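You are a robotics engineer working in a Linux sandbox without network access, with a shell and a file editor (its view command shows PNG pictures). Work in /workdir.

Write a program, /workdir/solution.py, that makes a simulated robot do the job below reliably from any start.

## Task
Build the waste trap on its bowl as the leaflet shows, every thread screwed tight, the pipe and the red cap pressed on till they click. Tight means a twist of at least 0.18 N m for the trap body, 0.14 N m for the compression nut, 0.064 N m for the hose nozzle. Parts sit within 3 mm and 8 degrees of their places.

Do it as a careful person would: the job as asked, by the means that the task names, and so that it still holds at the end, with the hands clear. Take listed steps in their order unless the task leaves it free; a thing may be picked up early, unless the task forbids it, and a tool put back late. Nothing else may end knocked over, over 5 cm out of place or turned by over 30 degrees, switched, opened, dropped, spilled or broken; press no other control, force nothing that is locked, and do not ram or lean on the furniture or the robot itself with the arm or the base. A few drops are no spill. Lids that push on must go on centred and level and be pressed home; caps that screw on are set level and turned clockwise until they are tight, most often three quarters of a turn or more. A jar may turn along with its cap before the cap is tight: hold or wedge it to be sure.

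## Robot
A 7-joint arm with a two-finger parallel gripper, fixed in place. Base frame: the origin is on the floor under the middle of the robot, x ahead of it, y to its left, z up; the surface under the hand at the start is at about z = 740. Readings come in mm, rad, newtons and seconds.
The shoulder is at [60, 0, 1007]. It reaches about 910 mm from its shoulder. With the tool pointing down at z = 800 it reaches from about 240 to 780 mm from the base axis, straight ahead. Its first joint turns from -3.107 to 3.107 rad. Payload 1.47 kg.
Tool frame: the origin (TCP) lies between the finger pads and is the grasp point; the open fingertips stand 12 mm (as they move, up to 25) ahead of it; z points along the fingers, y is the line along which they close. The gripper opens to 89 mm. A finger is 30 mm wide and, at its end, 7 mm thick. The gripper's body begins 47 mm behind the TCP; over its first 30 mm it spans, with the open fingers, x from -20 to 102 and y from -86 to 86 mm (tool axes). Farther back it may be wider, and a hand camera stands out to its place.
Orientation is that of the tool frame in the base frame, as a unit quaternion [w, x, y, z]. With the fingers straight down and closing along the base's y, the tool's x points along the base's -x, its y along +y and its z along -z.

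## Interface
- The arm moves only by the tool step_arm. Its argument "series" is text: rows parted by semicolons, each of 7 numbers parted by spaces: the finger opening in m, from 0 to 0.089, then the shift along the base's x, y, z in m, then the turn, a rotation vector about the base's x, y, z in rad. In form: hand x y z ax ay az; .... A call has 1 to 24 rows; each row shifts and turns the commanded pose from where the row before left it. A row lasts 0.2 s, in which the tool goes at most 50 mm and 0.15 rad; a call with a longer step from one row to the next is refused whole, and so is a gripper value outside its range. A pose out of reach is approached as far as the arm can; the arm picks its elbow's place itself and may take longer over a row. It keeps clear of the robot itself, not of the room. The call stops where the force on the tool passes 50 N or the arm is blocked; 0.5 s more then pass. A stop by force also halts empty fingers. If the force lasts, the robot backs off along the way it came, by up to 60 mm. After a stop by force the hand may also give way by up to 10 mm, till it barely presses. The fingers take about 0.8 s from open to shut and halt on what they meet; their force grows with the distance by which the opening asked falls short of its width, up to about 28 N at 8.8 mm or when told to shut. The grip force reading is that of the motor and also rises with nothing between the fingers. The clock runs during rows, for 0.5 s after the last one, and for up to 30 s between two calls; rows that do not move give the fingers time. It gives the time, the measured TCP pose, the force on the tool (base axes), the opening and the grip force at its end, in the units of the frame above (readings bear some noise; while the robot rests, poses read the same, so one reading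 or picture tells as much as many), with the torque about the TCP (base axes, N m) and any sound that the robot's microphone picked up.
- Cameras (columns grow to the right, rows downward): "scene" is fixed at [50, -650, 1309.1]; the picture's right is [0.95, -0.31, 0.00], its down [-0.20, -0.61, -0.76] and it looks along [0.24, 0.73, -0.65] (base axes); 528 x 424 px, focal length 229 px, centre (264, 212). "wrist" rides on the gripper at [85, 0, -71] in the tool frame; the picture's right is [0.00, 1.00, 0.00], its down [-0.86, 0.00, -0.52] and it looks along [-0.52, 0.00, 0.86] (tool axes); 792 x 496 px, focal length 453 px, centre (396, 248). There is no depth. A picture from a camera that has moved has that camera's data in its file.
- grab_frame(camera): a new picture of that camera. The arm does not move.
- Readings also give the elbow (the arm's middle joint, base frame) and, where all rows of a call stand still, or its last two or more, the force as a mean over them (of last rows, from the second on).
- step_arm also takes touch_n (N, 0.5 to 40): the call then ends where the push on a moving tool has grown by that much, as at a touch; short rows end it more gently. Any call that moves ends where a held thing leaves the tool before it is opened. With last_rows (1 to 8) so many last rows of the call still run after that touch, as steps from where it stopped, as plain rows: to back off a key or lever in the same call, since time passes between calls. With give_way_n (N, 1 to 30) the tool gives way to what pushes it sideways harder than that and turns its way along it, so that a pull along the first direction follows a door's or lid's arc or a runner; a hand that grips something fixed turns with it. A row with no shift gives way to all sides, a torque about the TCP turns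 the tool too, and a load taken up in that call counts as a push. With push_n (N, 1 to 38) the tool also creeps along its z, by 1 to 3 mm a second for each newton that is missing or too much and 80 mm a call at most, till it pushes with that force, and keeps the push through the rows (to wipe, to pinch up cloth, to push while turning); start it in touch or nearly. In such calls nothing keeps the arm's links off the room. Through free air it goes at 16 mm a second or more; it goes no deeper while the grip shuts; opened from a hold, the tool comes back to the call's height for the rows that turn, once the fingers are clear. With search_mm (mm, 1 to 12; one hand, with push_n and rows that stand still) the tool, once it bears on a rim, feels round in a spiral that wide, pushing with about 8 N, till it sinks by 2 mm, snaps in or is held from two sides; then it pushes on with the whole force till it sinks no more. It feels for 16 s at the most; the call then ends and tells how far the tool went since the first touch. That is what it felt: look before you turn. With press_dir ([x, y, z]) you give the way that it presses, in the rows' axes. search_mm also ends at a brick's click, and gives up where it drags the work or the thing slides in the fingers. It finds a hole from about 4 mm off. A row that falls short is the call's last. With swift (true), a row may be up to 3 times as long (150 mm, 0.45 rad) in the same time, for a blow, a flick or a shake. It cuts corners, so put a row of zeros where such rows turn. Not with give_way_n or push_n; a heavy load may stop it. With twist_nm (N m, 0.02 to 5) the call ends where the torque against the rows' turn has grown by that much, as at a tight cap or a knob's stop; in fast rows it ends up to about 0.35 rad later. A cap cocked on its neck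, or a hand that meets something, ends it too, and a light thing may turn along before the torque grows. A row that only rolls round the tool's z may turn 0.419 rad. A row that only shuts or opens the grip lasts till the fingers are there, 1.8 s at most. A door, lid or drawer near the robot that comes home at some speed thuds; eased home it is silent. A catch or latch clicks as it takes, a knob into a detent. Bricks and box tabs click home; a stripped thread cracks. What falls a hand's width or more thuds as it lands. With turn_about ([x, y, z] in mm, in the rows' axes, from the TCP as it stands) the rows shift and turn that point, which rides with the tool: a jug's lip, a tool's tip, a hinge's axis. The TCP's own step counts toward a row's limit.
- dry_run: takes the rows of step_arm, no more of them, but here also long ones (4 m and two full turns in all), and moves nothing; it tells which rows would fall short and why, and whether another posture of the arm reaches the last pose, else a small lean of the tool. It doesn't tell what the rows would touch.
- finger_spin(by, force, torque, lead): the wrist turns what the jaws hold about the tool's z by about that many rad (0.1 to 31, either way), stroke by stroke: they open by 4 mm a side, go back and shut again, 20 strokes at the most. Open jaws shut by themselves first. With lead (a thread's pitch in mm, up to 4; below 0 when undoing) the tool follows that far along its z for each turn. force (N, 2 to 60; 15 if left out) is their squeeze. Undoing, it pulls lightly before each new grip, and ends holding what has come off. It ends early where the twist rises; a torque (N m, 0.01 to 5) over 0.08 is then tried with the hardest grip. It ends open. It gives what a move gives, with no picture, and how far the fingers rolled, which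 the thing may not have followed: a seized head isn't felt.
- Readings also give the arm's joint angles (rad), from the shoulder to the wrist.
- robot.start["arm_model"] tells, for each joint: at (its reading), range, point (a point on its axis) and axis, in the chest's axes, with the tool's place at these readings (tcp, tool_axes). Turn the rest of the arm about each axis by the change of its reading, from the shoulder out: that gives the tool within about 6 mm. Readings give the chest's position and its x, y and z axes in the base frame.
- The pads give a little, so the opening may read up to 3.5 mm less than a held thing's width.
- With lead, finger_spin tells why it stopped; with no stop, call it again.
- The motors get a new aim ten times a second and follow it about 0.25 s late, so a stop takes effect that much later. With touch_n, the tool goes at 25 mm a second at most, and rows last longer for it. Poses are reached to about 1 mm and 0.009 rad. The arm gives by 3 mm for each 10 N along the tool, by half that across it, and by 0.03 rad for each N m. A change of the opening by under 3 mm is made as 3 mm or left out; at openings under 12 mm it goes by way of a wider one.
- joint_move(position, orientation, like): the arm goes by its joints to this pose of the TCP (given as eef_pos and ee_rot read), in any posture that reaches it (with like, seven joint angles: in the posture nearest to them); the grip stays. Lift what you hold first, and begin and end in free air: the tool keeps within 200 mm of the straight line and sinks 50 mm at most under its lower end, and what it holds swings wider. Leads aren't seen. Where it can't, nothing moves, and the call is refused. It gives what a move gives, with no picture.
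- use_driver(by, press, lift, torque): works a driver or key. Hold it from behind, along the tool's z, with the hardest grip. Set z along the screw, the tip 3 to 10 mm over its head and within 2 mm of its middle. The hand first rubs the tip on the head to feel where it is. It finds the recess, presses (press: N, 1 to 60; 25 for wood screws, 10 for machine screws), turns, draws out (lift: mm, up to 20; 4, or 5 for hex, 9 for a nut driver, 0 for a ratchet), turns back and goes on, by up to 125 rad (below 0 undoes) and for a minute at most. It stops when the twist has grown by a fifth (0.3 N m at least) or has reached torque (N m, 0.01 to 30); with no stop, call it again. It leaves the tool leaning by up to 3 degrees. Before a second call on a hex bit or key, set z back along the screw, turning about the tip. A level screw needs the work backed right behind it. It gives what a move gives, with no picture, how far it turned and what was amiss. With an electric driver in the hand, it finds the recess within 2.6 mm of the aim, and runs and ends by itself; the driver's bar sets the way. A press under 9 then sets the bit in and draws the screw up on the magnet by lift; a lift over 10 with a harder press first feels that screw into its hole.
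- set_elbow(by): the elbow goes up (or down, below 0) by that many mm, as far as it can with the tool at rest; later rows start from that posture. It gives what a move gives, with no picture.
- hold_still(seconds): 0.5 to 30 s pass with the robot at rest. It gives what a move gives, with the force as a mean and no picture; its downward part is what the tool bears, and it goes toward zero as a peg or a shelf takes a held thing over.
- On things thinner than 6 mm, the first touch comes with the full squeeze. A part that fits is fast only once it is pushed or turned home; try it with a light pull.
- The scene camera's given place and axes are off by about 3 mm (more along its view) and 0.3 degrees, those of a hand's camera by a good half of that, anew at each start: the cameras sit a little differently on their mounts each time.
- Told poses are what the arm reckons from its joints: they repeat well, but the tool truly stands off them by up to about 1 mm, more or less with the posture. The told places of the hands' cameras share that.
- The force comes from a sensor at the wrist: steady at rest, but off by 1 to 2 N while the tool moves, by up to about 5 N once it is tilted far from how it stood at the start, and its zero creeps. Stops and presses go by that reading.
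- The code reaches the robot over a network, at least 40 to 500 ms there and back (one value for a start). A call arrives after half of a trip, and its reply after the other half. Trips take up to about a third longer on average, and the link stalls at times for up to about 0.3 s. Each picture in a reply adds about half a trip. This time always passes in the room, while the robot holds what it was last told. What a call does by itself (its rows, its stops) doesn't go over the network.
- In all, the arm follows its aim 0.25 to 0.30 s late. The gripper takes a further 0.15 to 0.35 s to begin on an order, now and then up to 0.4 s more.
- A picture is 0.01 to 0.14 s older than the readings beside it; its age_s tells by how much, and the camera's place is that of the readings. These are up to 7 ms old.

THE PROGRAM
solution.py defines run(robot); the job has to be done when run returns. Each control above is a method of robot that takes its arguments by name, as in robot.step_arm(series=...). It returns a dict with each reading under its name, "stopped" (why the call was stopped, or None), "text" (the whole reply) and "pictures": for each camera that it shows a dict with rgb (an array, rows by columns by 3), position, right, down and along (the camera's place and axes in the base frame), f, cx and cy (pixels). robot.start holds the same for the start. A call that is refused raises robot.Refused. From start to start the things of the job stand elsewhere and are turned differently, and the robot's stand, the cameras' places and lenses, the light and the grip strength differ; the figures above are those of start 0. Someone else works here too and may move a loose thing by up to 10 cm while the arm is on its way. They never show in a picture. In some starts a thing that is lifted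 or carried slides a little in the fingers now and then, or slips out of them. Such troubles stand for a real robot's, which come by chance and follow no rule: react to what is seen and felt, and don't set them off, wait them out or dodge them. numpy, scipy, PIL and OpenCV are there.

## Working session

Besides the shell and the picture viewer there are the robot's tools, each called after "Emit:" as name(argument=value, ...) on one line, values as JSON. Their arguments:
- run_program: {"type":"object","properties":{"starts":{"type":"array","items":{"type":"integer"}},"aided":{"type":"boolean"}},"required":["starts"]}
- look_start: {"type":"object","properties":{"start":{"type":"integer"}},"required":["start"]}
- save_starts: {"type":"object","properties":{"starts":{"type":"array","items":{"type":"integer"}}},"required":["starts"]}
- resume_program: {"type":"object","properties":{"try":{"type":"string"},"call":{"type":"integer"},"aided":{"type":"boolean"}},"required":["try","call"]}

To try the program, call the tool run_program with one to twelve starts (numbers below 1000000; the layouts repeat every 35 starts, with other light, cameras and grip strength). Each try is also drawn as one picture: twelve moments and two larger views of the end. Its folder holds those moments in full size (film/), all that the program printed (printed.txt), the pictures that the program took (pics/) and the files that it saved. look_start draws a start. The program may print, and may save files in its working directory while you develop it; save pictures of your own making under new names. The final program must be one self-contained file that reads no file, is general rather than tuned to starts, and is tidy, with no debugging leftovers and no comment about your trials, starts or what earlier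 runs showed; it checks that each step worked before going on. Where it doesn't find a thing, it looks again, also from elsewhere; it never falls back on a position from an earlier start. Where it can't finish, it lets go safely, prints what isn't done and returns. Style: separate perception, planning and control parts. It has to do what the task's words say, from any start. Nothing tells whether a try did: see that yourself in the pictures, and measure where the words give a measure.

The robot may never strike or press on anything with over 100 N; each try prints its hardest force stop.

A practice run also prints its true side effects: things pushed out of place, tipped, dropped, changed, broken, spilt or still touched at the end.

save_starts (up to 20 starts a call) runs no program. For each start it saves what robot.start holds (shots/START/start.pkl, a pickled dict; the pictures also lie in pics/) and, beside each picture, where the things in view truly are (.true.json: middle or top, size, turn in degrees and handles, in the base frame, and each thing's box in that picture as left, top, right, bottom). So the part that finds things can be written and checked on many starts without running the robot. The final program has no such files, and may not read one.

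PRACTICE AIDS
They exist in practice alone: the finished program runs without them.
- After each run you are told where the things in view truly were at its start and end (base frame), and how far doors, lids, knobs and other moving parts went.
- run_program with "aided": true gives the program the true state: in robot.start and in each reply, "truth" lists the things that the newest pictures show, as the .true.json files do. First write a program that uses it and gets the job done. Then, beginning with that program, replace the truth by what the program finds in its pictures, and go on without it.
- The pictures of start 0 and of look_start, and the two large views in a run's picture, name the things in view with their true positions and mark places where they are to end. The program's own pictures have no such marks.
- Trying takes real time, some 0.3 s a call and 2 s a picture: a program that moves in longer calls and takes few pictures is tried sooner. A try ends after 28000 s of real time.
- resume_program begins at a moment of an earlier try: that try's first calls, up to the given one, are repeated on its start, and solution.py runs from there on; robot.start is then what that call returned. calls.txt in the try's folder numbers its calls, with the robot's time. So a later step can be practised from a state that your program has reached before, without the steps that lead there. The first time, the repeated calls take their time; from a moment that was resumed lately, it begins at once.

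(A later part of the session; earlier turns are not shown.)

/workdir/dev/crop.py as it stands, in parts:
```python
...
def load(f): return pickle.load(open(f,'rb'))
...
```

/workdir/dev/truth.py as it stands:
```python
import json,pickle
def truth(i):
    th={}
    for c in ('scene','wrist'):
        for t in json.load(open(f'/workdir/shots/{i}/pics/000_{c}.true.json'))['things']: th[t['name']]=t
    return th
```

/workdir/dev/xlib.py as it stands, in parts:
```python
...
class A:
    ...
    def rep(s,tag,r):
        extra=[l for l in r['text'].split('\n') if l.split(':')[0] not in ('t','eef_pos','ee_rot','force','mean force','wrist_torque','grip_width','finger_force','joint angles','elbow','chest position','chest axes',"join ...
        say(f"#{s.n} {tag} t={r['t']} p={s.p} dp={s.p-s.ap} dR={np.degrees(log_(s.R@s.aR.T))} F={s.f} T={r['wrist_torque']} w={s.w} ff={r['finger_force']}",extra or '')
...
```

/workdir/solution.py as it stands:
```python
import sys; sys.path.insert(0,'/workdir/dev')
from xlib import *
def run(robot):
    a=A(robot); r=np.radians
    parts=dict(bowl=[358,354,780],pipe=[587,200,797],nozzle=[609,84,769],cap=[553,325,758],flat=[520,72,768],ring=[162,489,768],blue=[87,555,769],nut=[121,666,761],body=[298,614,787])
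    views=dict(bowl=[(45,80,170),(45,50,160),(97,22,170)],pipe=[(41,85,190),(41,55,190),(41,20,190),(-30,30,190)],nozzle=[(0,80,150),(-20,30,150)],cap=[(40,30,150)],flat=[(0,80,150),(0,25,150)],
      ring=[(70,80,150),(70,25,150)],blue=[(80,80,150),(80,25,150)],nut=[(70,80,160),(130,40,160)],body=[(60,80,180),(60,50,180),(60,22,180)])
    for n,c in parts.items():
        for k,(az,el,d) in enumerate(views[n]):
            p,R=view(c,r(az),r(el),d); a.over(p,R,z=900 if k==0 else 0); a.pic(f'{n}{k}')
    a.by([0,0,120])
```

View /workdir/out/a.png

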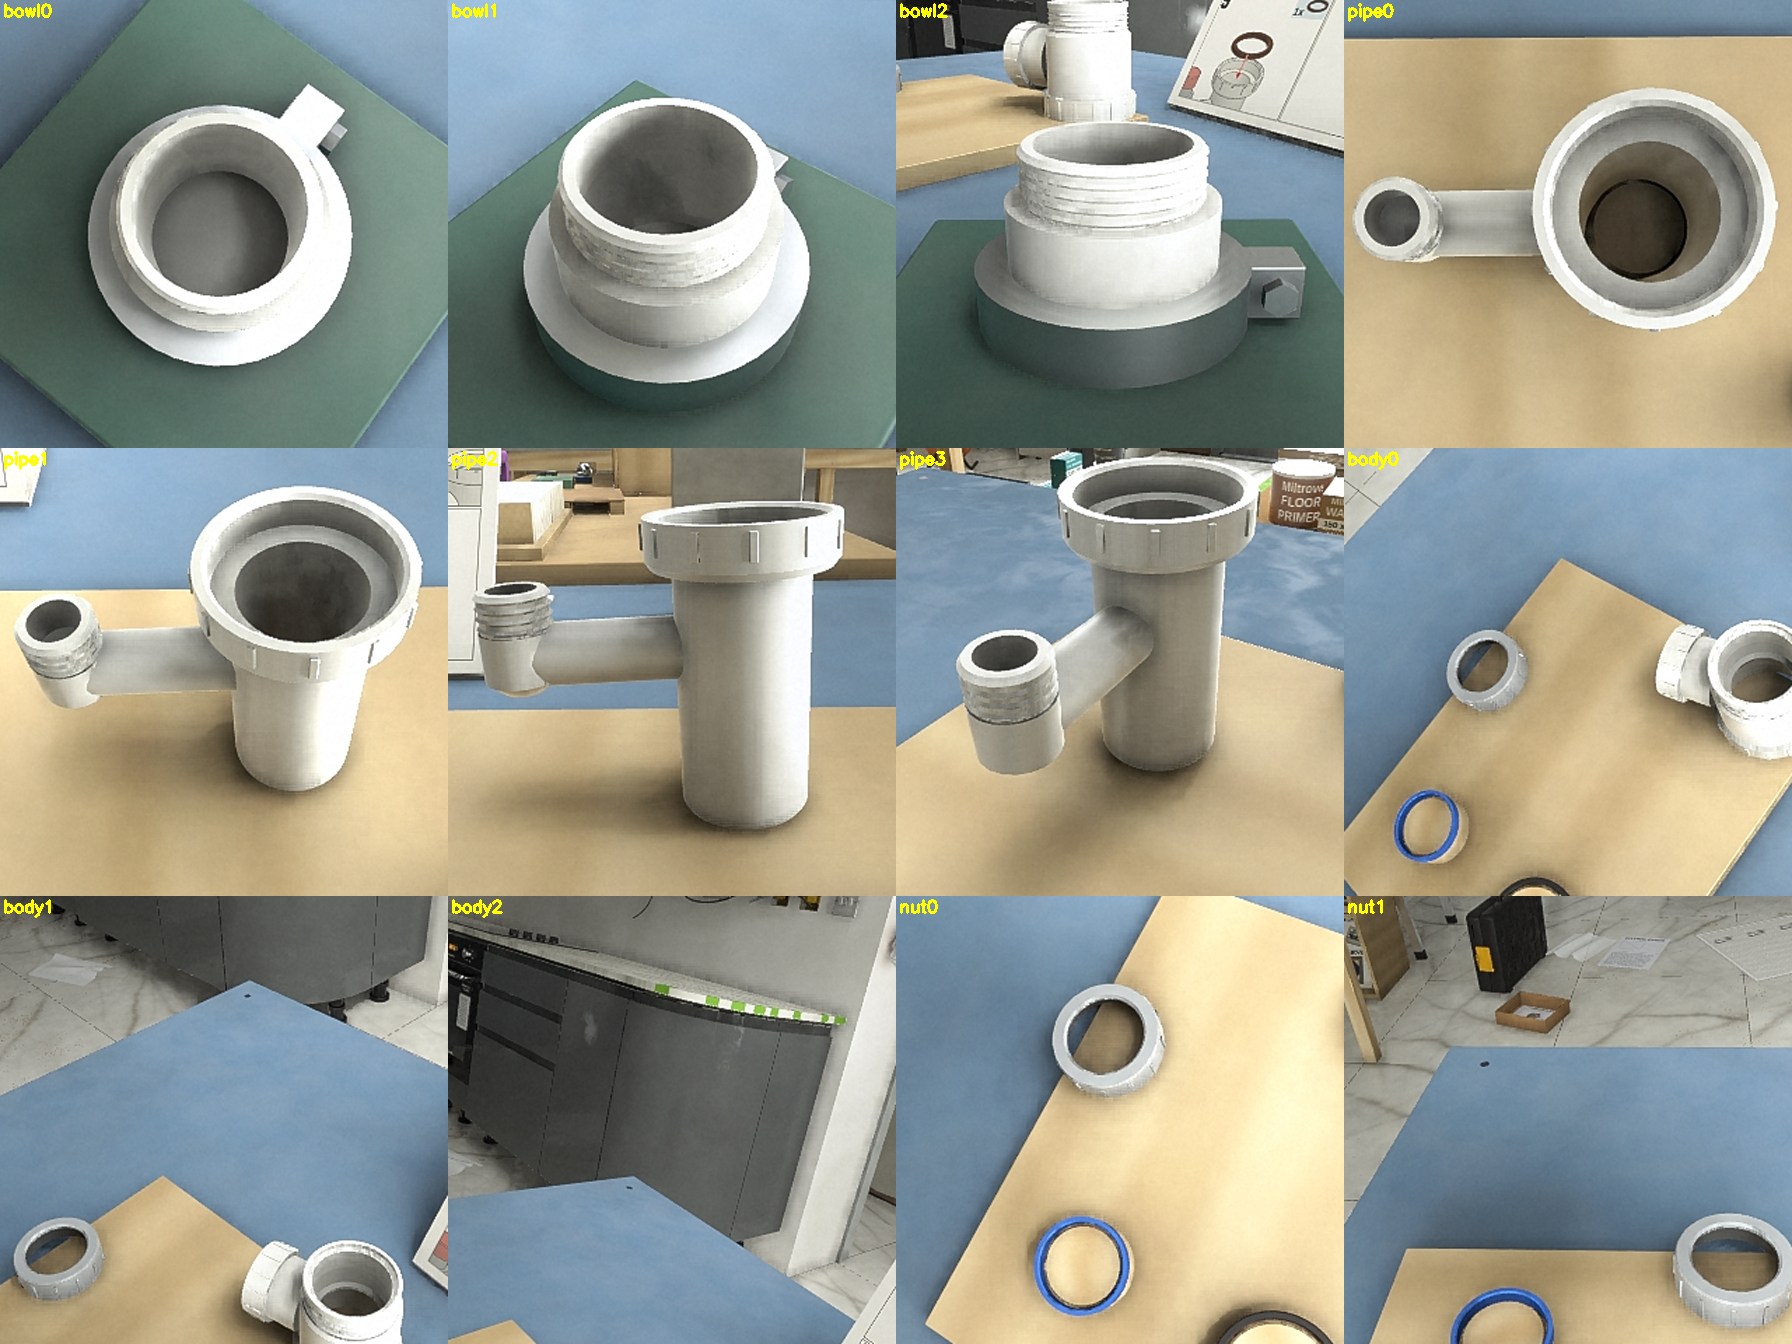

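View /workdir/out/b.png

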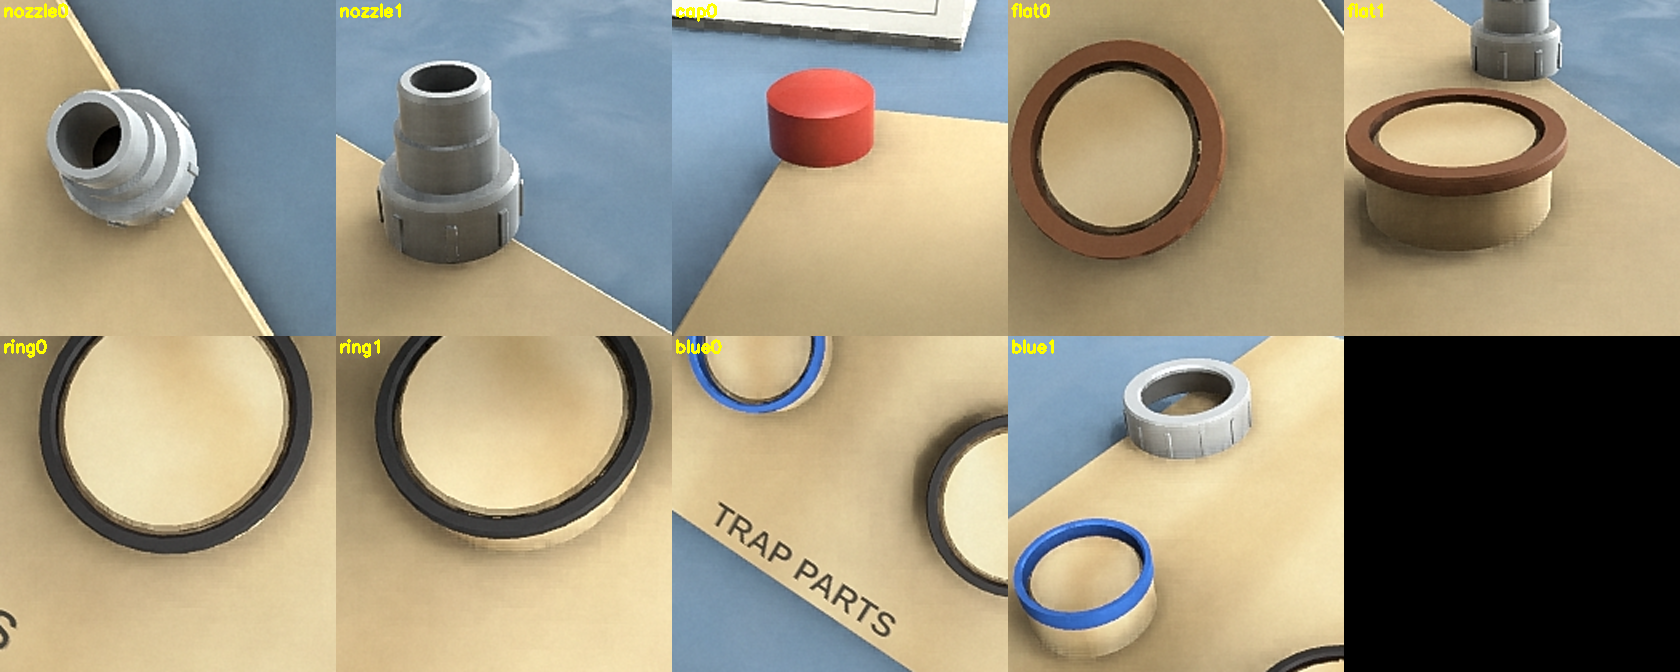

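```bash
cd /workdir; grep -o "^#[0-9]* \|\[['\"]out of.*" runs/006_start8/log.txt | grep -B1 "out of" | cut -c1-420 | grep -v '^--'; python3 - <<'E'
import pickle
P=pickle.load(open('/workdir/runs/006_start8/bowl0.pkl','rb')); print(P['truth'], {k:v for k,v in P.items() if k not in('rgb','truth')})
E
```

```text
#14 
['out of reach, approached as far as the arm can: row 12 (row 12: joint 7 at its end (1 is at the shoulder); short by 4.0 mm and 0.105 rad)']
#28 
["out of reach, approached as far as the arm can: row 2 (row 2: the arm would meet the robot's body; short by 3.0 mm and 0.052 rad)"]
#30 
['out of reach, approached as far as the arm can: row 7 (row 7: the arm is stretched; short by 12.0 mm and 0.087 rad)']
#34 
['out of reach, approached as far as the arm can: row 9 (row 9: the arm is stretched; short by 18.0 mm and 0.105 rad)']
#38 
['out of reach, approached as far as the arm can: row 12 (row 12: the arm is stretched; short by 9.0 mm and 0.07 rad)']
[{'name': 'trap bowl stand', 'centre': [358.0, 354.0, 770.0], 'size': [140.0, 140.0, 61.0], 'yaw': 7.0, 'tilt': 0, 'foot_top_z': [740.0, 801.0]}, {'name': 'sealing ring', 'centre': [162.0, 489.0, 768.0], 'size': [58.0, 58.0, 4.0], 'yaw': -41.0, 'tilt': 0, 'foot_top_z': [766.0, 770.0]}, {'name': 'compression washer', 'centre': [87.0, 555.0, 769.0], 'size': [46.0, 46.0, 7.0], 'yaw': -41.0, 'tilt': 0, 'foot_top_z': [766.0, 773.0]}, {'name': 'trap body', 'centre': [298.0, 614.0, 787.0], 'size': [60.0, 86.0, 70.0], 'yaw': 60.0, 'tilt': 0, 'foot_top_z': [752.0, 822.0]}, {'name': 'compression nut', 'centre': [121.0, 666.0, 761.0], 'size': [57.0, 57.0, 18.0], 'yaw': -167.0, 'tilt': 0, 'foot_top_z': [752.0, 770.0]}, {'name': 'inlet pipe', 'centre': [587.0, 200.0, 797.0], 'size': [104.0, 55.0, 90.0], 'yaw': -49.0, 'tilt': 3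, 'foot_top_z': [749.0, 844.0]}, {'name': 'hose nozzle', 'centre': [609.0, 84.0, 769.0], 'size': [29.0, 29.0, 34.0], 'yaw': -46.0, 'tilt': 0, 'foot_top_z': [752.0, 786.0]}, {'name': 'blanking cap', 'centre': [553.0, 325.0, 758.0], 'size': [24.0, 24.0, 13.0], 'yaw': -112.0, 'tilt': 0, 'foot_top_z': [752.0, 765.0]}, {'name': 'trap leaflet', 'centre': [567.0, 585.0, 873.0], 'size': [420.0, 193.0, 265.0], 'yaw': -49.0, 'tilt': 0, 'foot_top_z': [740.0, 1005.0]}, {'name': 'inlet parts board', 'centre': [533.0, 164.0, 759.0], 'size': [230.0, 280.0, 38.0], 'yaw': -49.0, 'tilt': 0, 'foot_top_z': [740.0, 778.0]}, {'name': 'trap parts board', 'centre': [171.0, 575.0, 754.0], 'size': [230.0, 280.0, 28.0], 'yaw': -41.0, 'tilt': 0, 'foot_top_z': [740.0, 768.0]}] {'position': array([335.3, 332.7, 947.8]), 'right': array([-0.7078,  0.7064, -0.0036]), 'down': array([0.6951, 0.6974, 0.1743]), 'along': array([ 0.1257,  0.1208, -0.9846]), 'f': 452.6, 'cx': 396.0, 'cy': 248.0, 'age_s': 0.024, 'p': array([374.3, 371.2, 850.3]), 'R': array([[-0.65998489, -0.70744559, -0.25286494],
       [-0.65875338,  0.7067583 , -0.25794705],
       [ 0.3611979 , -0.00366552, -0.93248198]]), 'w': 88.7}
```

```bash
cd /workdir; mkdir -p dev/src
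cat > dev/src/00_head.py <<'E'
"""Builds the waste trap on its bowl as the leaflet shows.

Sections: geometry, the kit's shapes, perception, planning, control, and the job itself.
Lengths are in mm and angles in rad; poses are in the base frame unless said otherwise.
"""
import cv2
import numpy as np
from scipy import ndimage
from scipy.spatial.transform import Rotation


# ======================================================================================
# Geometry
# ======================================================================================

X, Y, UP = np.eye(3)
deg = np.radians


def unit(v):
    v = np.asarray(v, float)
    return v / np.maximum(np.linalg.norm(v, axis=-1, keepdims=True), 1e-12)


def turn(vector):
    """Rotation matrices of rotation vectors."""
    return Rotation.from_rotvec(vector).as_matrix()


def turn_vector(matrix):
    return Rotation.from_matrix(matrix).as_rotvec()


def yawed(angle):
    return turn(np.multiply.outer(angle, UP))


def heading(angle):
    angle = np.asarray(angle, float)
    return np.stack([np.cos(angle), np.sin(angle), np.zeros_like(angle)], -1)


def bearing(v):
    v = np.asarray(v)
    return np.arctan2(v[..., 1], v[..., 0])


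def wrap(angle):
    return (angle + np.pi) % (2 * np.pi) - np.pi


def angle_between(a, b):
    return np.arccos(np.clip(np.sum(unit(a) * unit(b), -1), -1, 1))


def swing(a, b):
    """The shortest rotation that takes direction a to direction b."""
    axis = np.cross(a, b)
    if np.linalg.norm(axis) < 1e-9:
        axis = np.cross(a, X if abs(a[0]) < 0.9 else Y)
    return turn(unit(axis) * angle_between(a, b))


def flat_distance(a, b):
    return np.linalg.norm((np.asarray(a) - b)[..., :2], axis=-1)


class Pose:
    """A rigid placement, or a batch of them: position p and rotation matrix R."""

    def __init__(self, p=(0, 0, 0), R=None):
        self.p = np.array(p, float)
        self.R = np.eye(3) if R is None else np.array(R, float)

    def __matmul__(self, other):
        return Pose(self.p + np.einsum('...ij,...j->...i', self.R, other.p), self.R @ other.R)

    def __getitem__(self, index):
        return Pose(self.p[index], self.R[index])

    def __len__(self):
        return len(self.p)

    @staticmethod
    def stack(poses):
        return Pose([q.p for q in poses], [q.R for q in poses])

    def inverse(self):
        back = np.swapaxes(self.R, -1, -2)
        return Pose(-np.einsum('...ij,...j->...i', back, self.p), back)

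    def apply(self, points):
        """Own coordinates to outer ones; a batch gives one set of points for each pose."""
        points = np.asarray(points, float)
        if self.p.ndim == 1:
            return points @ self.R.T + self.p
        return points @ np.swapaxes(self.R, -1, -2) + self.p[:, None]

    def local(self, points):
        return (points - self.p) @ self.R

    def shifted(self, by):
        return Pose(self.p + by, self.R)

    def turned(self, rotation, about):
        return Pose(about + rotation @ (self.p - about), rotation @ self.R)

    @property
    def axis(self):
        return self.R[..., 2]

    @property
    def tilt(self):
        return angle_between(self.axis, UP)

    @property
    def yaw(self):
        return bearing(self.R[..., 0])
E
cat > dev/src/30_chain.py <<'E'


# ======================================================================================
# Planning
# ======================================================================================

class Chain:
    """The arm's kinematics, for many postures at once."""

    JOINT_MARGIN = 0.07
    EASE = np.array([0, 0, 1.0, 0, 0.5, 0, 0])      # joints that are best kept near zero

    def __init__(self, start):
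        model = start['arm_model']
        chest = Pose(start['chest position'], np.array(start['chest axes']).T)
        self.at = np.array(model['at'])
        self.low, self.high = np.array(model['range']).T
        self.points = chest.apply(model['point'])
        self.axes = unit(np.array(model['axis']) @ chest.R.T)
        tool_axes = Rotation.from_matrix(np.array(model['tool_axes']).T).as_matrix()
        self.tool = chest @ Pose(model['tcp'], tool_axes)
        self.shoulder = self.points[1]

    def forward(self, q):
        """The tool's poses, and a point and the direction of each joint's axis."""
        q = np.atleast_2d(q)
        R, t = np.tile(np.eye(3), (len(q), 1, 1)), np.zeros((len(q), 3))
        points, axes = np.empty((len(q), 7, 3)), np.empty((len(q), 7, 3))
        for i, (point, axis) in enumerate(zip(self.points, self.axes)):
            points[:, i], axes[:, i] = R @ point + t, R @ axis
            cross = np.cross(np.eye(3), axis)
            angle = (q[:, i] - self.at[i])[:, None, None]
            R = R @ (np.eye(3) + np.sin(angle) * cross + (1 - np.cos(angle)) * (cross @ cross))
            t = points[:, i] - R @ point
        return Pose(t, R) @ self.tool, points, axes

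    def seed(self, goals):
        """Elbow-up postures that face the goals, with the last joint rolled to suit."""
        q = np.tile([0, 0.4, 0, 1.7, 0, 1.0, 0], (len(goals), 1))
        q[:, 0] = bearing(goals.p - 200 * goals.axis - self.shoulder)
        have = self.forward(q)[0].R
        relative = np.swapaxes(have, 1, 2) @ goals.R
        q[:, 6] = np.arctan2(relative[:, 1, 0] - relative[:, 0, 1], relative[:, 0, 0] + relative[:, 1, 1])
        return q

    def solve(self, goals, q=None, rounds=30):
        """Postures for a batch of tool poses, and which of them are truly reached.

        Without q the easiest posture is sought; with q, the one that follows on from it.
        """
        free = q is None
        q = self.seed(goals) if free else np.array(np.broadcast_to(q, (len(goals), 7)))
        for k in range(rounds + 1):
            tool, points, axes = self.forward(q)
            miss = np.hstack([(goals.p - tool.p) / 300, turn_vector(goals.R @ np.swapaxes(tool.R, 1, 2))])
            if k == rounds:
                break
            J = np.concatenate([np.cross(axes, tool.p[:, None] - points) / 300, axes], 2).swapaxes(1, 2)
            ease = -0.3 * self.EASE * q if free and k < rounds - 6 else np.zeros_like(q)
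            wanted = miss - np.einsum('nij,nj->ni', J, ease)
            gram = J @ J.swapaxes(1, 2) + 0.002 * np.eye(6)
            step = ease + np.einsum('nij,ni->nj', J, np.linalg.solve(gram, wanted[..., None])[..., 0])
            q = q + step * np.minimum(1, 0.4 / np.maximum(np.abs(step).max(1, keepdims=True), 1e-9))
            q[:, :6] = np.clip(q[:, :6], self.low[:6], self.high[:6])
        if free:
            q[:, 6] = wrap(q[:, 6])
        inside = np.all((q > self.low + self.JOINT_MARGIN) & (q < self.high - self.JOINT_MARGIN), 1)
        return q, inside & (np.abs(miss).max(1) < 0.002) & (self.stretch(points) < 0.99)

    @staticmethod
    def stretch(points):
        """How far the wrist is from the shoulder, as a share of the most."""
        upper = np.linalg.norm(points[:, 3] - points[:, 1], axis=1)
        fore = np.linalg.norm(points[:, 4] - points[:, 3], axis=1)
        return np.linalg.norm(points[:, 4] - points[:, 1], axis=1) / (upper + fore)
E
cat > dev/build.py <<'E'
import glob,sys
src=''.join(open(f).read() for f in sorted(glob.glob('/workdir/dev/src/*.py')))
open('/workdir/dev/trap.py','w').write(src)
if len(sys.argv)>1: open('/workdir/solution.py','w').write(src)
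E
python3 dev/build.py; cd dev; python3 - <<'E'
from trap import *
from truth import truth
import pickle,time
np.set_printoptions(precision=2,suppress=True,linewidth=200)
st=pickle.load(open('../shots/8/start.pkl','rb')); ch=Chain(st)
DOWN=np.diag([-1.,1,-1])
print(ch.forward(np.array(st['joint angles']))[0].p, st['eef_pos'])
# max reach from shoulder axis vs outward tilt
for z in (765,850,950,1050,1150):
  out=[]
  for tilt in (-45,-30,-15,0,15,30,45,60,75):
    rs=np.arange(300,920,5.)
    G=Pose([[60+r,0,z] for r in rs],[turn([0,-deg(tilt),0])@DOWN]*len(rs))
    q,ok=ch.solve(G); out.append(f'{tilt}:{rs[ok].max() if ok.any() else 0:.0f}')
  print(z,out)
t=time.time(); ch.solve(Pose(np.tile(G.p,(16,1)),np.tile(G.R,(16,1,1)))); print(len(G)*16,time.time()-t)
for i in range(35):
    far=[(n.split()[1],int(np.hypot(t['centre'][0]-60,t['centre'][1])),t['tilt']) for n,t in truth(i).items() if 'leaf' not in n and np.hypot(t['centre'][0]-60,t['centre'][1])>720]
    if far: print(i,far)
E
```

```text
[[ 409.34  343.42 1078.57]] [409.0, 343.5, 1078.5]
765 ['-45:0', '-30:0', '-15:0', '0:0', '15:0', '30:0', '45:0', '60:0', '75:0']
850 ['-45:0', '-30:0', '-15:0', '0:0', '15:0', '30:0', '45:0', '60:0', '75:0']
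950 ['-45:0', '-30:0', '-15:0', '0:0', '15:0', '30:0', '45:0', '60:0', '75:0']
1050 ['-45:0', '-30:0', '-15:0', '0:0', '15:0', '30:0', '45:0', '60:0', '75:0']
1150 ['-45:0', '-30:0', '-15:0', '0:0', '15:0', '30:0', '45:0', '60:0', '75:0']
1984 0.22339177131652832
0 [('nut', 749, 0)]
1 [('nut', 756, 0)]
2 [('nut', 764, 0), ('cap', 729, 180)]
3 [('nut', 790, 0)]
4 [('body', 722, 0), ('nut', 746, 19)]
5 [('nut', 792, 0), ('pipe', 798, 84)]
6 [('body', 796, 0)]
10 [('nut', 732, 20)]
13 [('nut', 767, 0)]
15 [('body', 745, 0)]
16 [('body', 732, 15), ('nut', 814, 19)]
19 [('body', 815, 0)]
23 [('body', 732, 0), ('nut', 827, 0)]
25 [('nut', 747, 0)]
26 [('nut', 806, 21)]
28 [('body', 865, 95), ('pipe', 735, 94)]
29 [('nut', 724, 20)]
30 [('nut', 805, 20)]
33 [('nut', 749, 20)]
```

```bash
cd /workdir/dev; python3 - <<'E'
from trap import *
import pickle,time
np.set_printoptions(precision=2,suppress=True,linewidth=200)
st=pickle.load(open('../shots/8/start.pkl','rb')); ch=Chain(st)
DOWN=np.diag([1.,-1,-1])
for z in (765,850,950,1050,1150):
  out=[]
  for tilt in (-45,-30,-15,0,15,30,45,60,75):
    rs=np.arange(300,920,5.)
    G=Pose([[60+r,0,z] for r in rs],[turn([0,-deg(tilt),0])@DOWN]*len(rs))
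    q,ok=ch.solve(G); out.append(f'{tilt}:{rs[ok].max() if ok.any() else 0:.0f}({ok.sum()})')
  print(z,out)
for side in (0,20,45):
  for tilt in (-20,0,20,45,60):
    G=Pose([[60+r,0,770] for r in (400,550,700)],[turn([deg(side),0,0])@turn([0,-deg(tilt),0])@DOWN]*3)
    q,ok=ch.solve(G); print(side,tilt,*[f'{a}{b:d}' for a,b in zip(q,ok)])
E
```

```text
765 ['-45:520(45)', '-30:580(57)', '-15:650(71)', '0:715(84)', '15:775(96)', '30:825(100)', '45:855(107)', '60:865(94)', '75:845(66)']
850 ['-45:515(44)', '-30:575(56)', '-15:640(69)', '0:710(83)', '15:775(96)', '30:830(98)', '45:865(98)', '60:885(103)', '75:875(81)']
950 ['-45:495(40)', '-30:550(51)', '-15:615(64)', '0:685(78)', '15:755(92)', '30:820(105)', '45:865(100)', '60:890(97)', '75:895(100)']
1050 ['-45:460(33)', '-30:510(43)', '-15:575(56)', '0:645(70)', '15:720(85)', '30:790(99)', '45:845(110)', '60:885(104)', '75:895(98)']
1150 ['-45:400(21)', '-30:445(30)', '-15:510(43)', '0:585(58)', '15:665(74)', '30:745(90)', '45:810(103)', '60:860(113)', '75:885(110)']
0 -20 [ 0.    0.36 -0.    2.17 -0.    0.96  0.  ]1 [0.   0.79 0.   1.44 0.   1.26 0.  ]1 [-0.    1.53  0.    0.1  -0.    1.82  0.  ]0
0 0 [ 0.    0.17  0.    2.51  0.    0.47 -0.  ]1 [ 0.    0.54  0.    1.91  0.    0.69 -0.  ]1 [0.   1.08 0.   0.96 0.   1.11 0.  ]1
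0 20 [-0.    0.13  0.    2.78 -0.   -0.11  0.  ]1 [-0.    0.44  0.    2.24  0.    0.11 -0.  ]1 [ 0.    0.82  0.    1.55  0.    0.42 -0.  ]1
0 45 [-0.    0.49  0.    2.91 -0.   -1.04  0.  ]1 [-0.    0.59  0.    2.44 -0.   -0.67  0.  ]1 [-0.    0.83  0.    1.85 -0.   -0.33  0.  ]1
0 60 [-0.    0.84  0.    2.83 -0.   -1.58  0.  ]1 [-0.    0.79  0.    2.42 -0.   -1.12  0.  ]1 [-0.    0.97  0.    1.87 -0.   -0.74  0.  ]1
20 -20 [-0.2   0.4   0.06  2.13  0.29  1.04 -0.4 ]1 [-0.18  0.83  0.08  1.4   0.23  1.32 -0.27]1 [-0.12  1.54  0.2   0.1   0.09  1.83 -0.11]0
20 0 [-0.21  0.21  0.09  2.44  0.59  0.62 -0.63]1 [-0.24  0.58  0.14  1.87  0.39  0.78 -0.4 ]1 [-0.16  1.13  0.12  0.89  0.25  1.17 -0.21]1
20 20 [-0.1   0.13  0.07  2.6   1.43  0.33 -1.32]1 [-0.46  0.5   0.44  2.17  0.72  0.24 -0.72]1 [-0.26  0.86  0.26  1.51  0.38  0.49 -0.37]1
20 45 [-0.06  0.12 -0.04  2.71  2.53  0.57 -2.42]1 [-0.57  0.68  0.38  2.4  -0.44 -0.65  0.25]1 [-0.55  0.96  0.55  1.84 -0.24 -0.29  0.02]1
20 60 [-0.28  0.19  0.12  2.83  2.78  0.97 -2.72]1 [-0.26  0.83  0.11  2.39 -0.33 -1.13  0.28]1 [-0.24  1.01  0.15  1.83 -0.37 -0.75  0.38]1
45 -20 [-0.42  0.57  0.12  1.99  0.53  1.28 -0.78]1 [-0.36  1.    0.17  1.23  0.47  1.52 -0.54]1 [-0.25  1.62  0.44  0.1   0.19  1.89 -0.24]0
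45 0 [-0.48  0.38  0.14  2.29  0.85  0.99 -1.01]1 [-0.46  0.74  0.24  1.72  0.7   1.06 -0.73]1 [-0.29  1.48  0.26  0.39  0.5   1.5  -0.33]0
45 20 [-0.45  0.27  0.11  2.51  1.36  0.83 -1.4 ]1 [-0.52  0.59  0.31  2.03  1.16  0.72 -1.1 ]1 [-0.46  1.    0.4   1.37  0.75  0.76 -0.67]1
45 45 [-0.4   0.24  0.05  2.71  2.07  0.93 -1.99]1 [-0.34  0.51  0.14  2.22  2.06  0.75 -1.81]1 [-0.96  1.34  1.06  1.8   0.02 -0.11 -0.44]1
45 60 [-0.46  0.32  0.1   2.81  2.39  1.17 -2.29]1 [-1.13  1.27  0.83  2.39 -0.52 -0.82 -0.07]1 [-0.72  1.27  0.66  1.76 -0.7  -0.63  0.47]1
```

```bash
cd /workdir; cat > dev/xlib.py <<'E'
"""experiment helpers on top of the built program"""
import pickle, time
from trap import *
np.set_printoptions(precision=2,suppress=True,linewidth=200)
DOWN=np.diag([-1.,1,-1])
CAMT=np.array([[0,1,0],[-0.8562,0,-0.5167],[-0.5167,0,0.8562]]).T
def tool(p,xdir,z=(0,0,-1.)):
    z=unit(z); x=heading(xdir); x=unit(x-z*(x@z)); return Pose(p,np.column_stack([x,np.cross(z,x),z]))
def view(t,az,el,d,top=False):
    al=heading(az)*np.cos(el)-UP*np.sin(el); r=heading(az+np.pi/2)*(-1 if top else 1); C=np.column_stack([r,np.cross(al,r),al]); R=C@CAMT.T
    u,_,v=np.linalg.svd(R); R=u@v
    return Pose(np.array(t,float)-al*d-R@np.array([85,0,-71.]),R)
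LOG=open('log.txt','a')
def say(*a): print(*a,file=LOG,flush=True)
SKIP=('t','eef_pos','ee_rot','force','mean force','wrist_torque','grip_width','finger_force','joint angles','elbow','chest position','chest axes',"joints allow a turn about the tool's z of")
class A:
    def __init__(s,robot,ch=None):
        s.r=robot; s.take(robot.start); s.aim=s.pose; s.g=89.; s.n=0; s.truth={}; s.tk(robot.start)
        s.ch=Chain(robot.start if 'arm_model' in robot.start else pickle.load(open('/workdir/shots/8/start.pkl','rb')))
    def tk(s,r):
        for x in r.get('truth') or []: s.truth[x['name']]=x
    def take(s,r):
        s.last=r; q=r['ee_rot']; s.pose=Pose(r['eef_pos'],Rotation.from_quat([q[1],q[2],q[3],q[0]]).as_matrix()); s.q=np.array(r['joint angles']); s.w=r['grip_width']; s.f=np.array(r.get('mean force',r['force']))
    def rep(s,tag,r):
        extra=[l for l in r['text'].split('\n') if l.split(':')[0] not in SKIP]
        say(f"#{s.n} {tag} t={r['t']} p={s.pose.p} dp={s.pose.p-s.aim.p} dR={np.degrees(turn_vector(s.pose.R@s.aim.R.T))} F={s.f} T={r['wrist_torque']} w={s.w} ff={r['finger_force']}",extra or '')
    def call(s,name,tag='',**k):
        r=getattr(s.r,name)(**k); s.n+=1; s.take(r); s.rep(tag or name,r); s.aim=s.pose; return r
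    def rows(s,poses,tag='',**k):
        for i in range(0,len(poses),24):
            out=[]
            for P in poses[i:i+24]:
                out.append(' '.join(f'{x:.6f}' for x in [s.g/1000,*((P.p-s.aim.p)/1000),*turn_vector(P.R@s.aim.R.T)])); s.aim=P
            r=s.r.step_arm(series=';'.join(out),**k); s.n+=1; s.take(r); s.rep(tag,r)
            bad=r['stopped'] or 'out of reach' in r['text']
            if bad or 'push_n' in k or 'give_way_n' in k: s.aim=s.pose
            if bad: return r
        return r
    def line(s,P,step=45,frm=None):
        a=frm or s.aim; w=turn_vector(P.R@a.R.T); n=int(np.ceil(max(np.linalg.norm(P.p-a.p)/step,np.linalg.norm(w)/0.14,1)))
        return [Pose(a.p+(P.p-a.p)*u,turn(w*u)@a.R) for u in np.arange(1,n+1)/n]
    def go(s,P,step=45,tag='go',**k): return s.rows(s.line(P,step),tag,**k)
    def by(s,d,step=45,tag='by',**k): return s.go(s.aim.shifted(np.array(d,float)),step,tag,**k)
    def ik(s,P):
        q,ok=s.ch.solve(Pose.stack([P])); return q[0],ok[0]
    def over(s,P,z=950):
        a=Pose([*s.aim.p[:2],max(s.aim.p[2],z)],s.aim.R); b=Pose([*P.p[:2],max(P.p[2],z)],P.R)
        rows=s.line(a) if a.p[2]>s.aim.p[2]+1 else []
        qa=s.ch.solve(Pose.stack([a]),s.q)[0][0]; qb,ok=s.ik(b)
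        if not ok: say('unreachable',b.p,qb); return None
        F=s.ch.forward(qa+(qb-qa)*np.linspace(0,1,201)[:,None])[0]
        cost=np.maximum(np.linalg.norm(np.diff(F.p,axis=0),axis=1)/45,np.linalg.norm(turn_vector(F.R[1:]@F.R[:-1].swapaxes(1,2)),axis=1)/0.135)
        c=np.r_[0,np.cumsum(cost)]; n=max(1,int(np.ceil(c[-1]))); u=np.interp(np.arange(1,n)/n*c[-1],c,np.linspace(0,1,201))
        if n>1:
            F=s.ch.forward(qa+(qb-qa)*u[:,None])[0]; rows+=[F[i] for i in range(n-1)]
        rows.append(b)
        if b.p[2]>P.p[2]+1: rows+=s.line(P,frm=b)
        r=s.rows(rows+[rows[-1]],'over'); say('    q',s.q,'plan',s.ik(P)[0]); return r
    def grip(s,w): s.g=w; return s.rows([s.aim],f'grip{w}')
    def still(s,n=2,**k): return s.rows([s.aim]*n,'still',**k)
    def pic(s,name,cam='wrist'):
        r=s.r.grab_frame(camera=cam); s.n+=1; s.tk(r); P=r['pictures'][cam]
        pickle.dump(dict(P,p=s.pose.p,R=s.pose.R,w=s.w,truth=r.get('truth')),open(f'{name}.pkl','wb')); return P
    def T(s,n): return np.array(s.truth[n]['centre'],float)
E
cat > solution.py <<'E'
import sys; sys.path.insert(0,'/workdir/dev')
from xlib import *
from truth import truth
import os
def run(robot):
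    st=int(os.getcwd().split('start')[-1]); th=truth(st); a=A(robot); t0=time.time(); say('began',time.ctime())
    def views(n,name,vs):
        c=np.array(th[name]['centre'],float); b=bearing(c-[60,0,0])
        for k,(az,el,d) in enumerate(vs):
            if a.over(view(c,b+deg(az),deg(el),d),z=900 if k==0 else 0) is not None: a.pic(f'{n}{k}')
    if st==14:
        views('body','trap body',[(180,85,180),(90,55,180),(45,45,180),(30,20,190),(-30,20,190),(-60,25,190)])
        views('nut','compression nut',[(-60,80,160),(-40,50,150),(-30,22,160)])
        views('blue','compression washer',[(-60,85,150),(-40,45,150),(-30,18,160)])
        views('ring','sealing ring',[(-60,85,150),(-40,45,150),(-30,18,160)])
        views('pipe','inlet pipe',[(-60,85,190),(-40,45,190),(25,15,200)])
        a.over(tool([400,0,1000],0.3),z=1000)
        for w in (89,70,55,40,25,12,0):
            a.grip(w); a.pic(f'fing{w}')
    if st==0:
        views('body','trap body',[(180,88,180),(60,40,170),(-30,25,170),(-110,40,170),(150,50,170)])
        # fingertip reach
        for w in (89,55,25,0):
            a.g=w; a.over(tool([450,-350,775],0),z=850 if w==89 else 0); a.still(3); a.by([0,0,-30],step=2,touch_n=3); a.still(3); a.by([0,0,20])
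    if st==18:
        views('nozzle','hose nozzle',[(180,88,150),(60,40,150),(-30,30,150),(-90,40,150)])
        views('pipe','inlet pipe',[(160,88,190),(60,40,190),(-30,30,190),(-90,40,190)])
    a.by([0,0,120]); say('ended',time.ctime())
E
```

```text
(no output)
```

Emit:
run_program(starts=[14,0,18], aided=true)

```text
start 14: the program ran to its end; ended at 81 s after 53 calls; force stops 0; side effects: none; picture: runs/007_start14/film.png
truly, at the start (base frame, mm): trap bowl stand middle [301.0, 327.0, 770.0], turned -49.0 degrees; sealing ring middle [97.0, 448.0, 768.0], turned -47.0 degrees; compression washer middle [29.0, 522.0, 769.0], turned -47.0 degrees; flat washer middle [484.0, 37.0, 768.0], turned -50.0 degrees; trap body middle [260.0, 550.0, 787.0], turned -63.0 degrees; compression nut middle [98.0, 666.0, 761.0], turned 159.0 degrees; inlet pipe middle [554.0, 163.0, 797.0], turned -50.0 degrees; hose nozzle middle [484.0, 140.0, 769.0], turned -63.0 degrees; blanking cap middle [489.0, 242.0, 758.0], turned -71.0 degrees; trap parts board middle [115.0, 533.0, 754.0], turned -47.0 degrees; trap leaflet middle [470.0, 602.0, 873.0], turned -48.0 degrees; inlet parts board middle [499.0, 128.0, 759.0], turned -50.0 degrees
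truly, at the end (base frame, mm): trap bowl stand middle [301.0, 327.0, 770.0], turned -49.0 degrees; sealing ring middle [97.0, 448.0, 768.0], turned -47.0 degrees; compression washer middle [29.0, 522.0, 769.0], turned -47.0 degrees; flat washer middle [484.0, 37.0, 768.0], turned -50.0 degrees; trap body middle [260.0, 550.0, 787.0], turned -63.0 degrees; compression nut middle [98.0, 666.0, 761.0], turned 159.0 degrees; inlet pipe middle [554.0, 163.0, 797.0], turned -50.0 degrees; hose nozzle middle [484.0, 140.0, 769.0], turned -63.0 degrees; blanking cap middle [489.0, 242.0, 758.0], turned -71.0 degrees; inlet parts board middle [499.0, 128.0, 759.0], turned -50.0 degrees

start 0: the program ran to its end; ended at 68 s after 33 calls; force stops 0; side effects: none; picture: runs/007_start0/film.png
truly, at the start (base frame, mm): trap bowl stand middle [456.0, 130.0, 770.0], turned -100.0 degrees; flat washer middle [368.0, -193.0, 768.0], turned -92.0 degrees; trap body middle [534.0, 259.0, 767.0], turned 110.0 degrees; compression nut middle [612.0, 507.0, 761.0], turned 163.0 degrees; inlet pipe middle [505.0, -147.0, 797.0], turned -92.0 degrees; hose nozzle middle [437.0, -243.0, 769.0], turned -80.0 degrees; blanking cap middle [400.0, -81.0, 758.0], turned -11.0 degrees; inlet parts board middle [441.0, -136.0, 759.0], turned -92.0 degrees
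truly, at the end (base frame, mm): trap bowl stand middle [456.0, 130.0, 770.0], turned -100.0 degrees; flat washer middle [360.0, -196.0, 768.0], turned -95.0 degrees; trap body middle [534.0, 259.0, 767.0], turned 110.0 degrees; compression nut middle [612.0, 507.0, 761.0], turned 163.0 degrees; inlet pipe middle [503.0, -157.0, 796.0], turned -106.0 degrees; hose nozzle middle [428.0, -248.0, 769.0], turned -82.0 degrees; blanking cap middle [396.0, -85.0, 758.0], turned -14.0 degrees; inlet parts board middle [434.0, -142.0, 759.0], turned -95.0 degrees

start 18: the program ran to its end; ended at 46 s after 20 calls; force stops 0; side effects: none; picture: runs/007_start18/film.png
truly, at the start (base frame, mm): trap bowl stand middle [358.0, 313.0, 770.0], turned 43.0 degrees; sealing ring middle [134.0, 472.0, 768.0], turned -37.0 degrees; compression washer middle [53.0, 532.0, 769.0], turned -37.0 degrees; flat washer middle [581.0, 46.0, 768.0], turned -29.0 degrees; trap body middle [237.0, 575.0, 787.0], turned 37.0 degrees; compression nut middle [82.0, 416.0, 759.0], turned 58.0 degrees; inlet pipe middle [714.0, 141.0, 764.0], turned -43.0 degrees; hose nozzle middle [665.0, -31.0, 753.0], turned -109.0 degrees; blanking cap middle [543.0, 156.0, 758.0], turned 154.0 degrees; trap leaflet middle [562.0, 534.0, 873.0], turned -45.0 degrees; inlet parts board middle [563.0, 137.0, 759.0], turned -29.0 degrees; trap parts board middle [135.0, 558.0, 754.0], turned -37.0 degrees
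truly, at the end (base frame, mm): trap bowl stand middle [358.0, 313.0, 770.0], turned 43.0 degrees; sealing ring middle [134.0, 472.0, 768.0], turned -37.0 degrees; compression washer middle [53.0, 532.0, 769.0], turned -37.0 degrees; flat washer middle [581.0, 46.0, 768.0], turned -29.0 degrees; trap body middle [237.0, 575.0, 787.0], turned 37.0 degrees; compression nut middle [82.0, 416.0, 759.0], turned 58.0 degrees; inlet pipe middle [714.0, 141.0, 764.0], turned -43.0 degrees; hose nozzle middle [665.0, -31.0, 753.0], turned -109.0 degrees; blanking cap middle [543.0, 156.0, 758.0], turned 154.0 degrees; inlet parts board middle [563.0, 137.0, 759.0], turned -29.0 degrees; trap leaflet middle [562.0, 534.0, 873.0], turned -45.0 degrees
```

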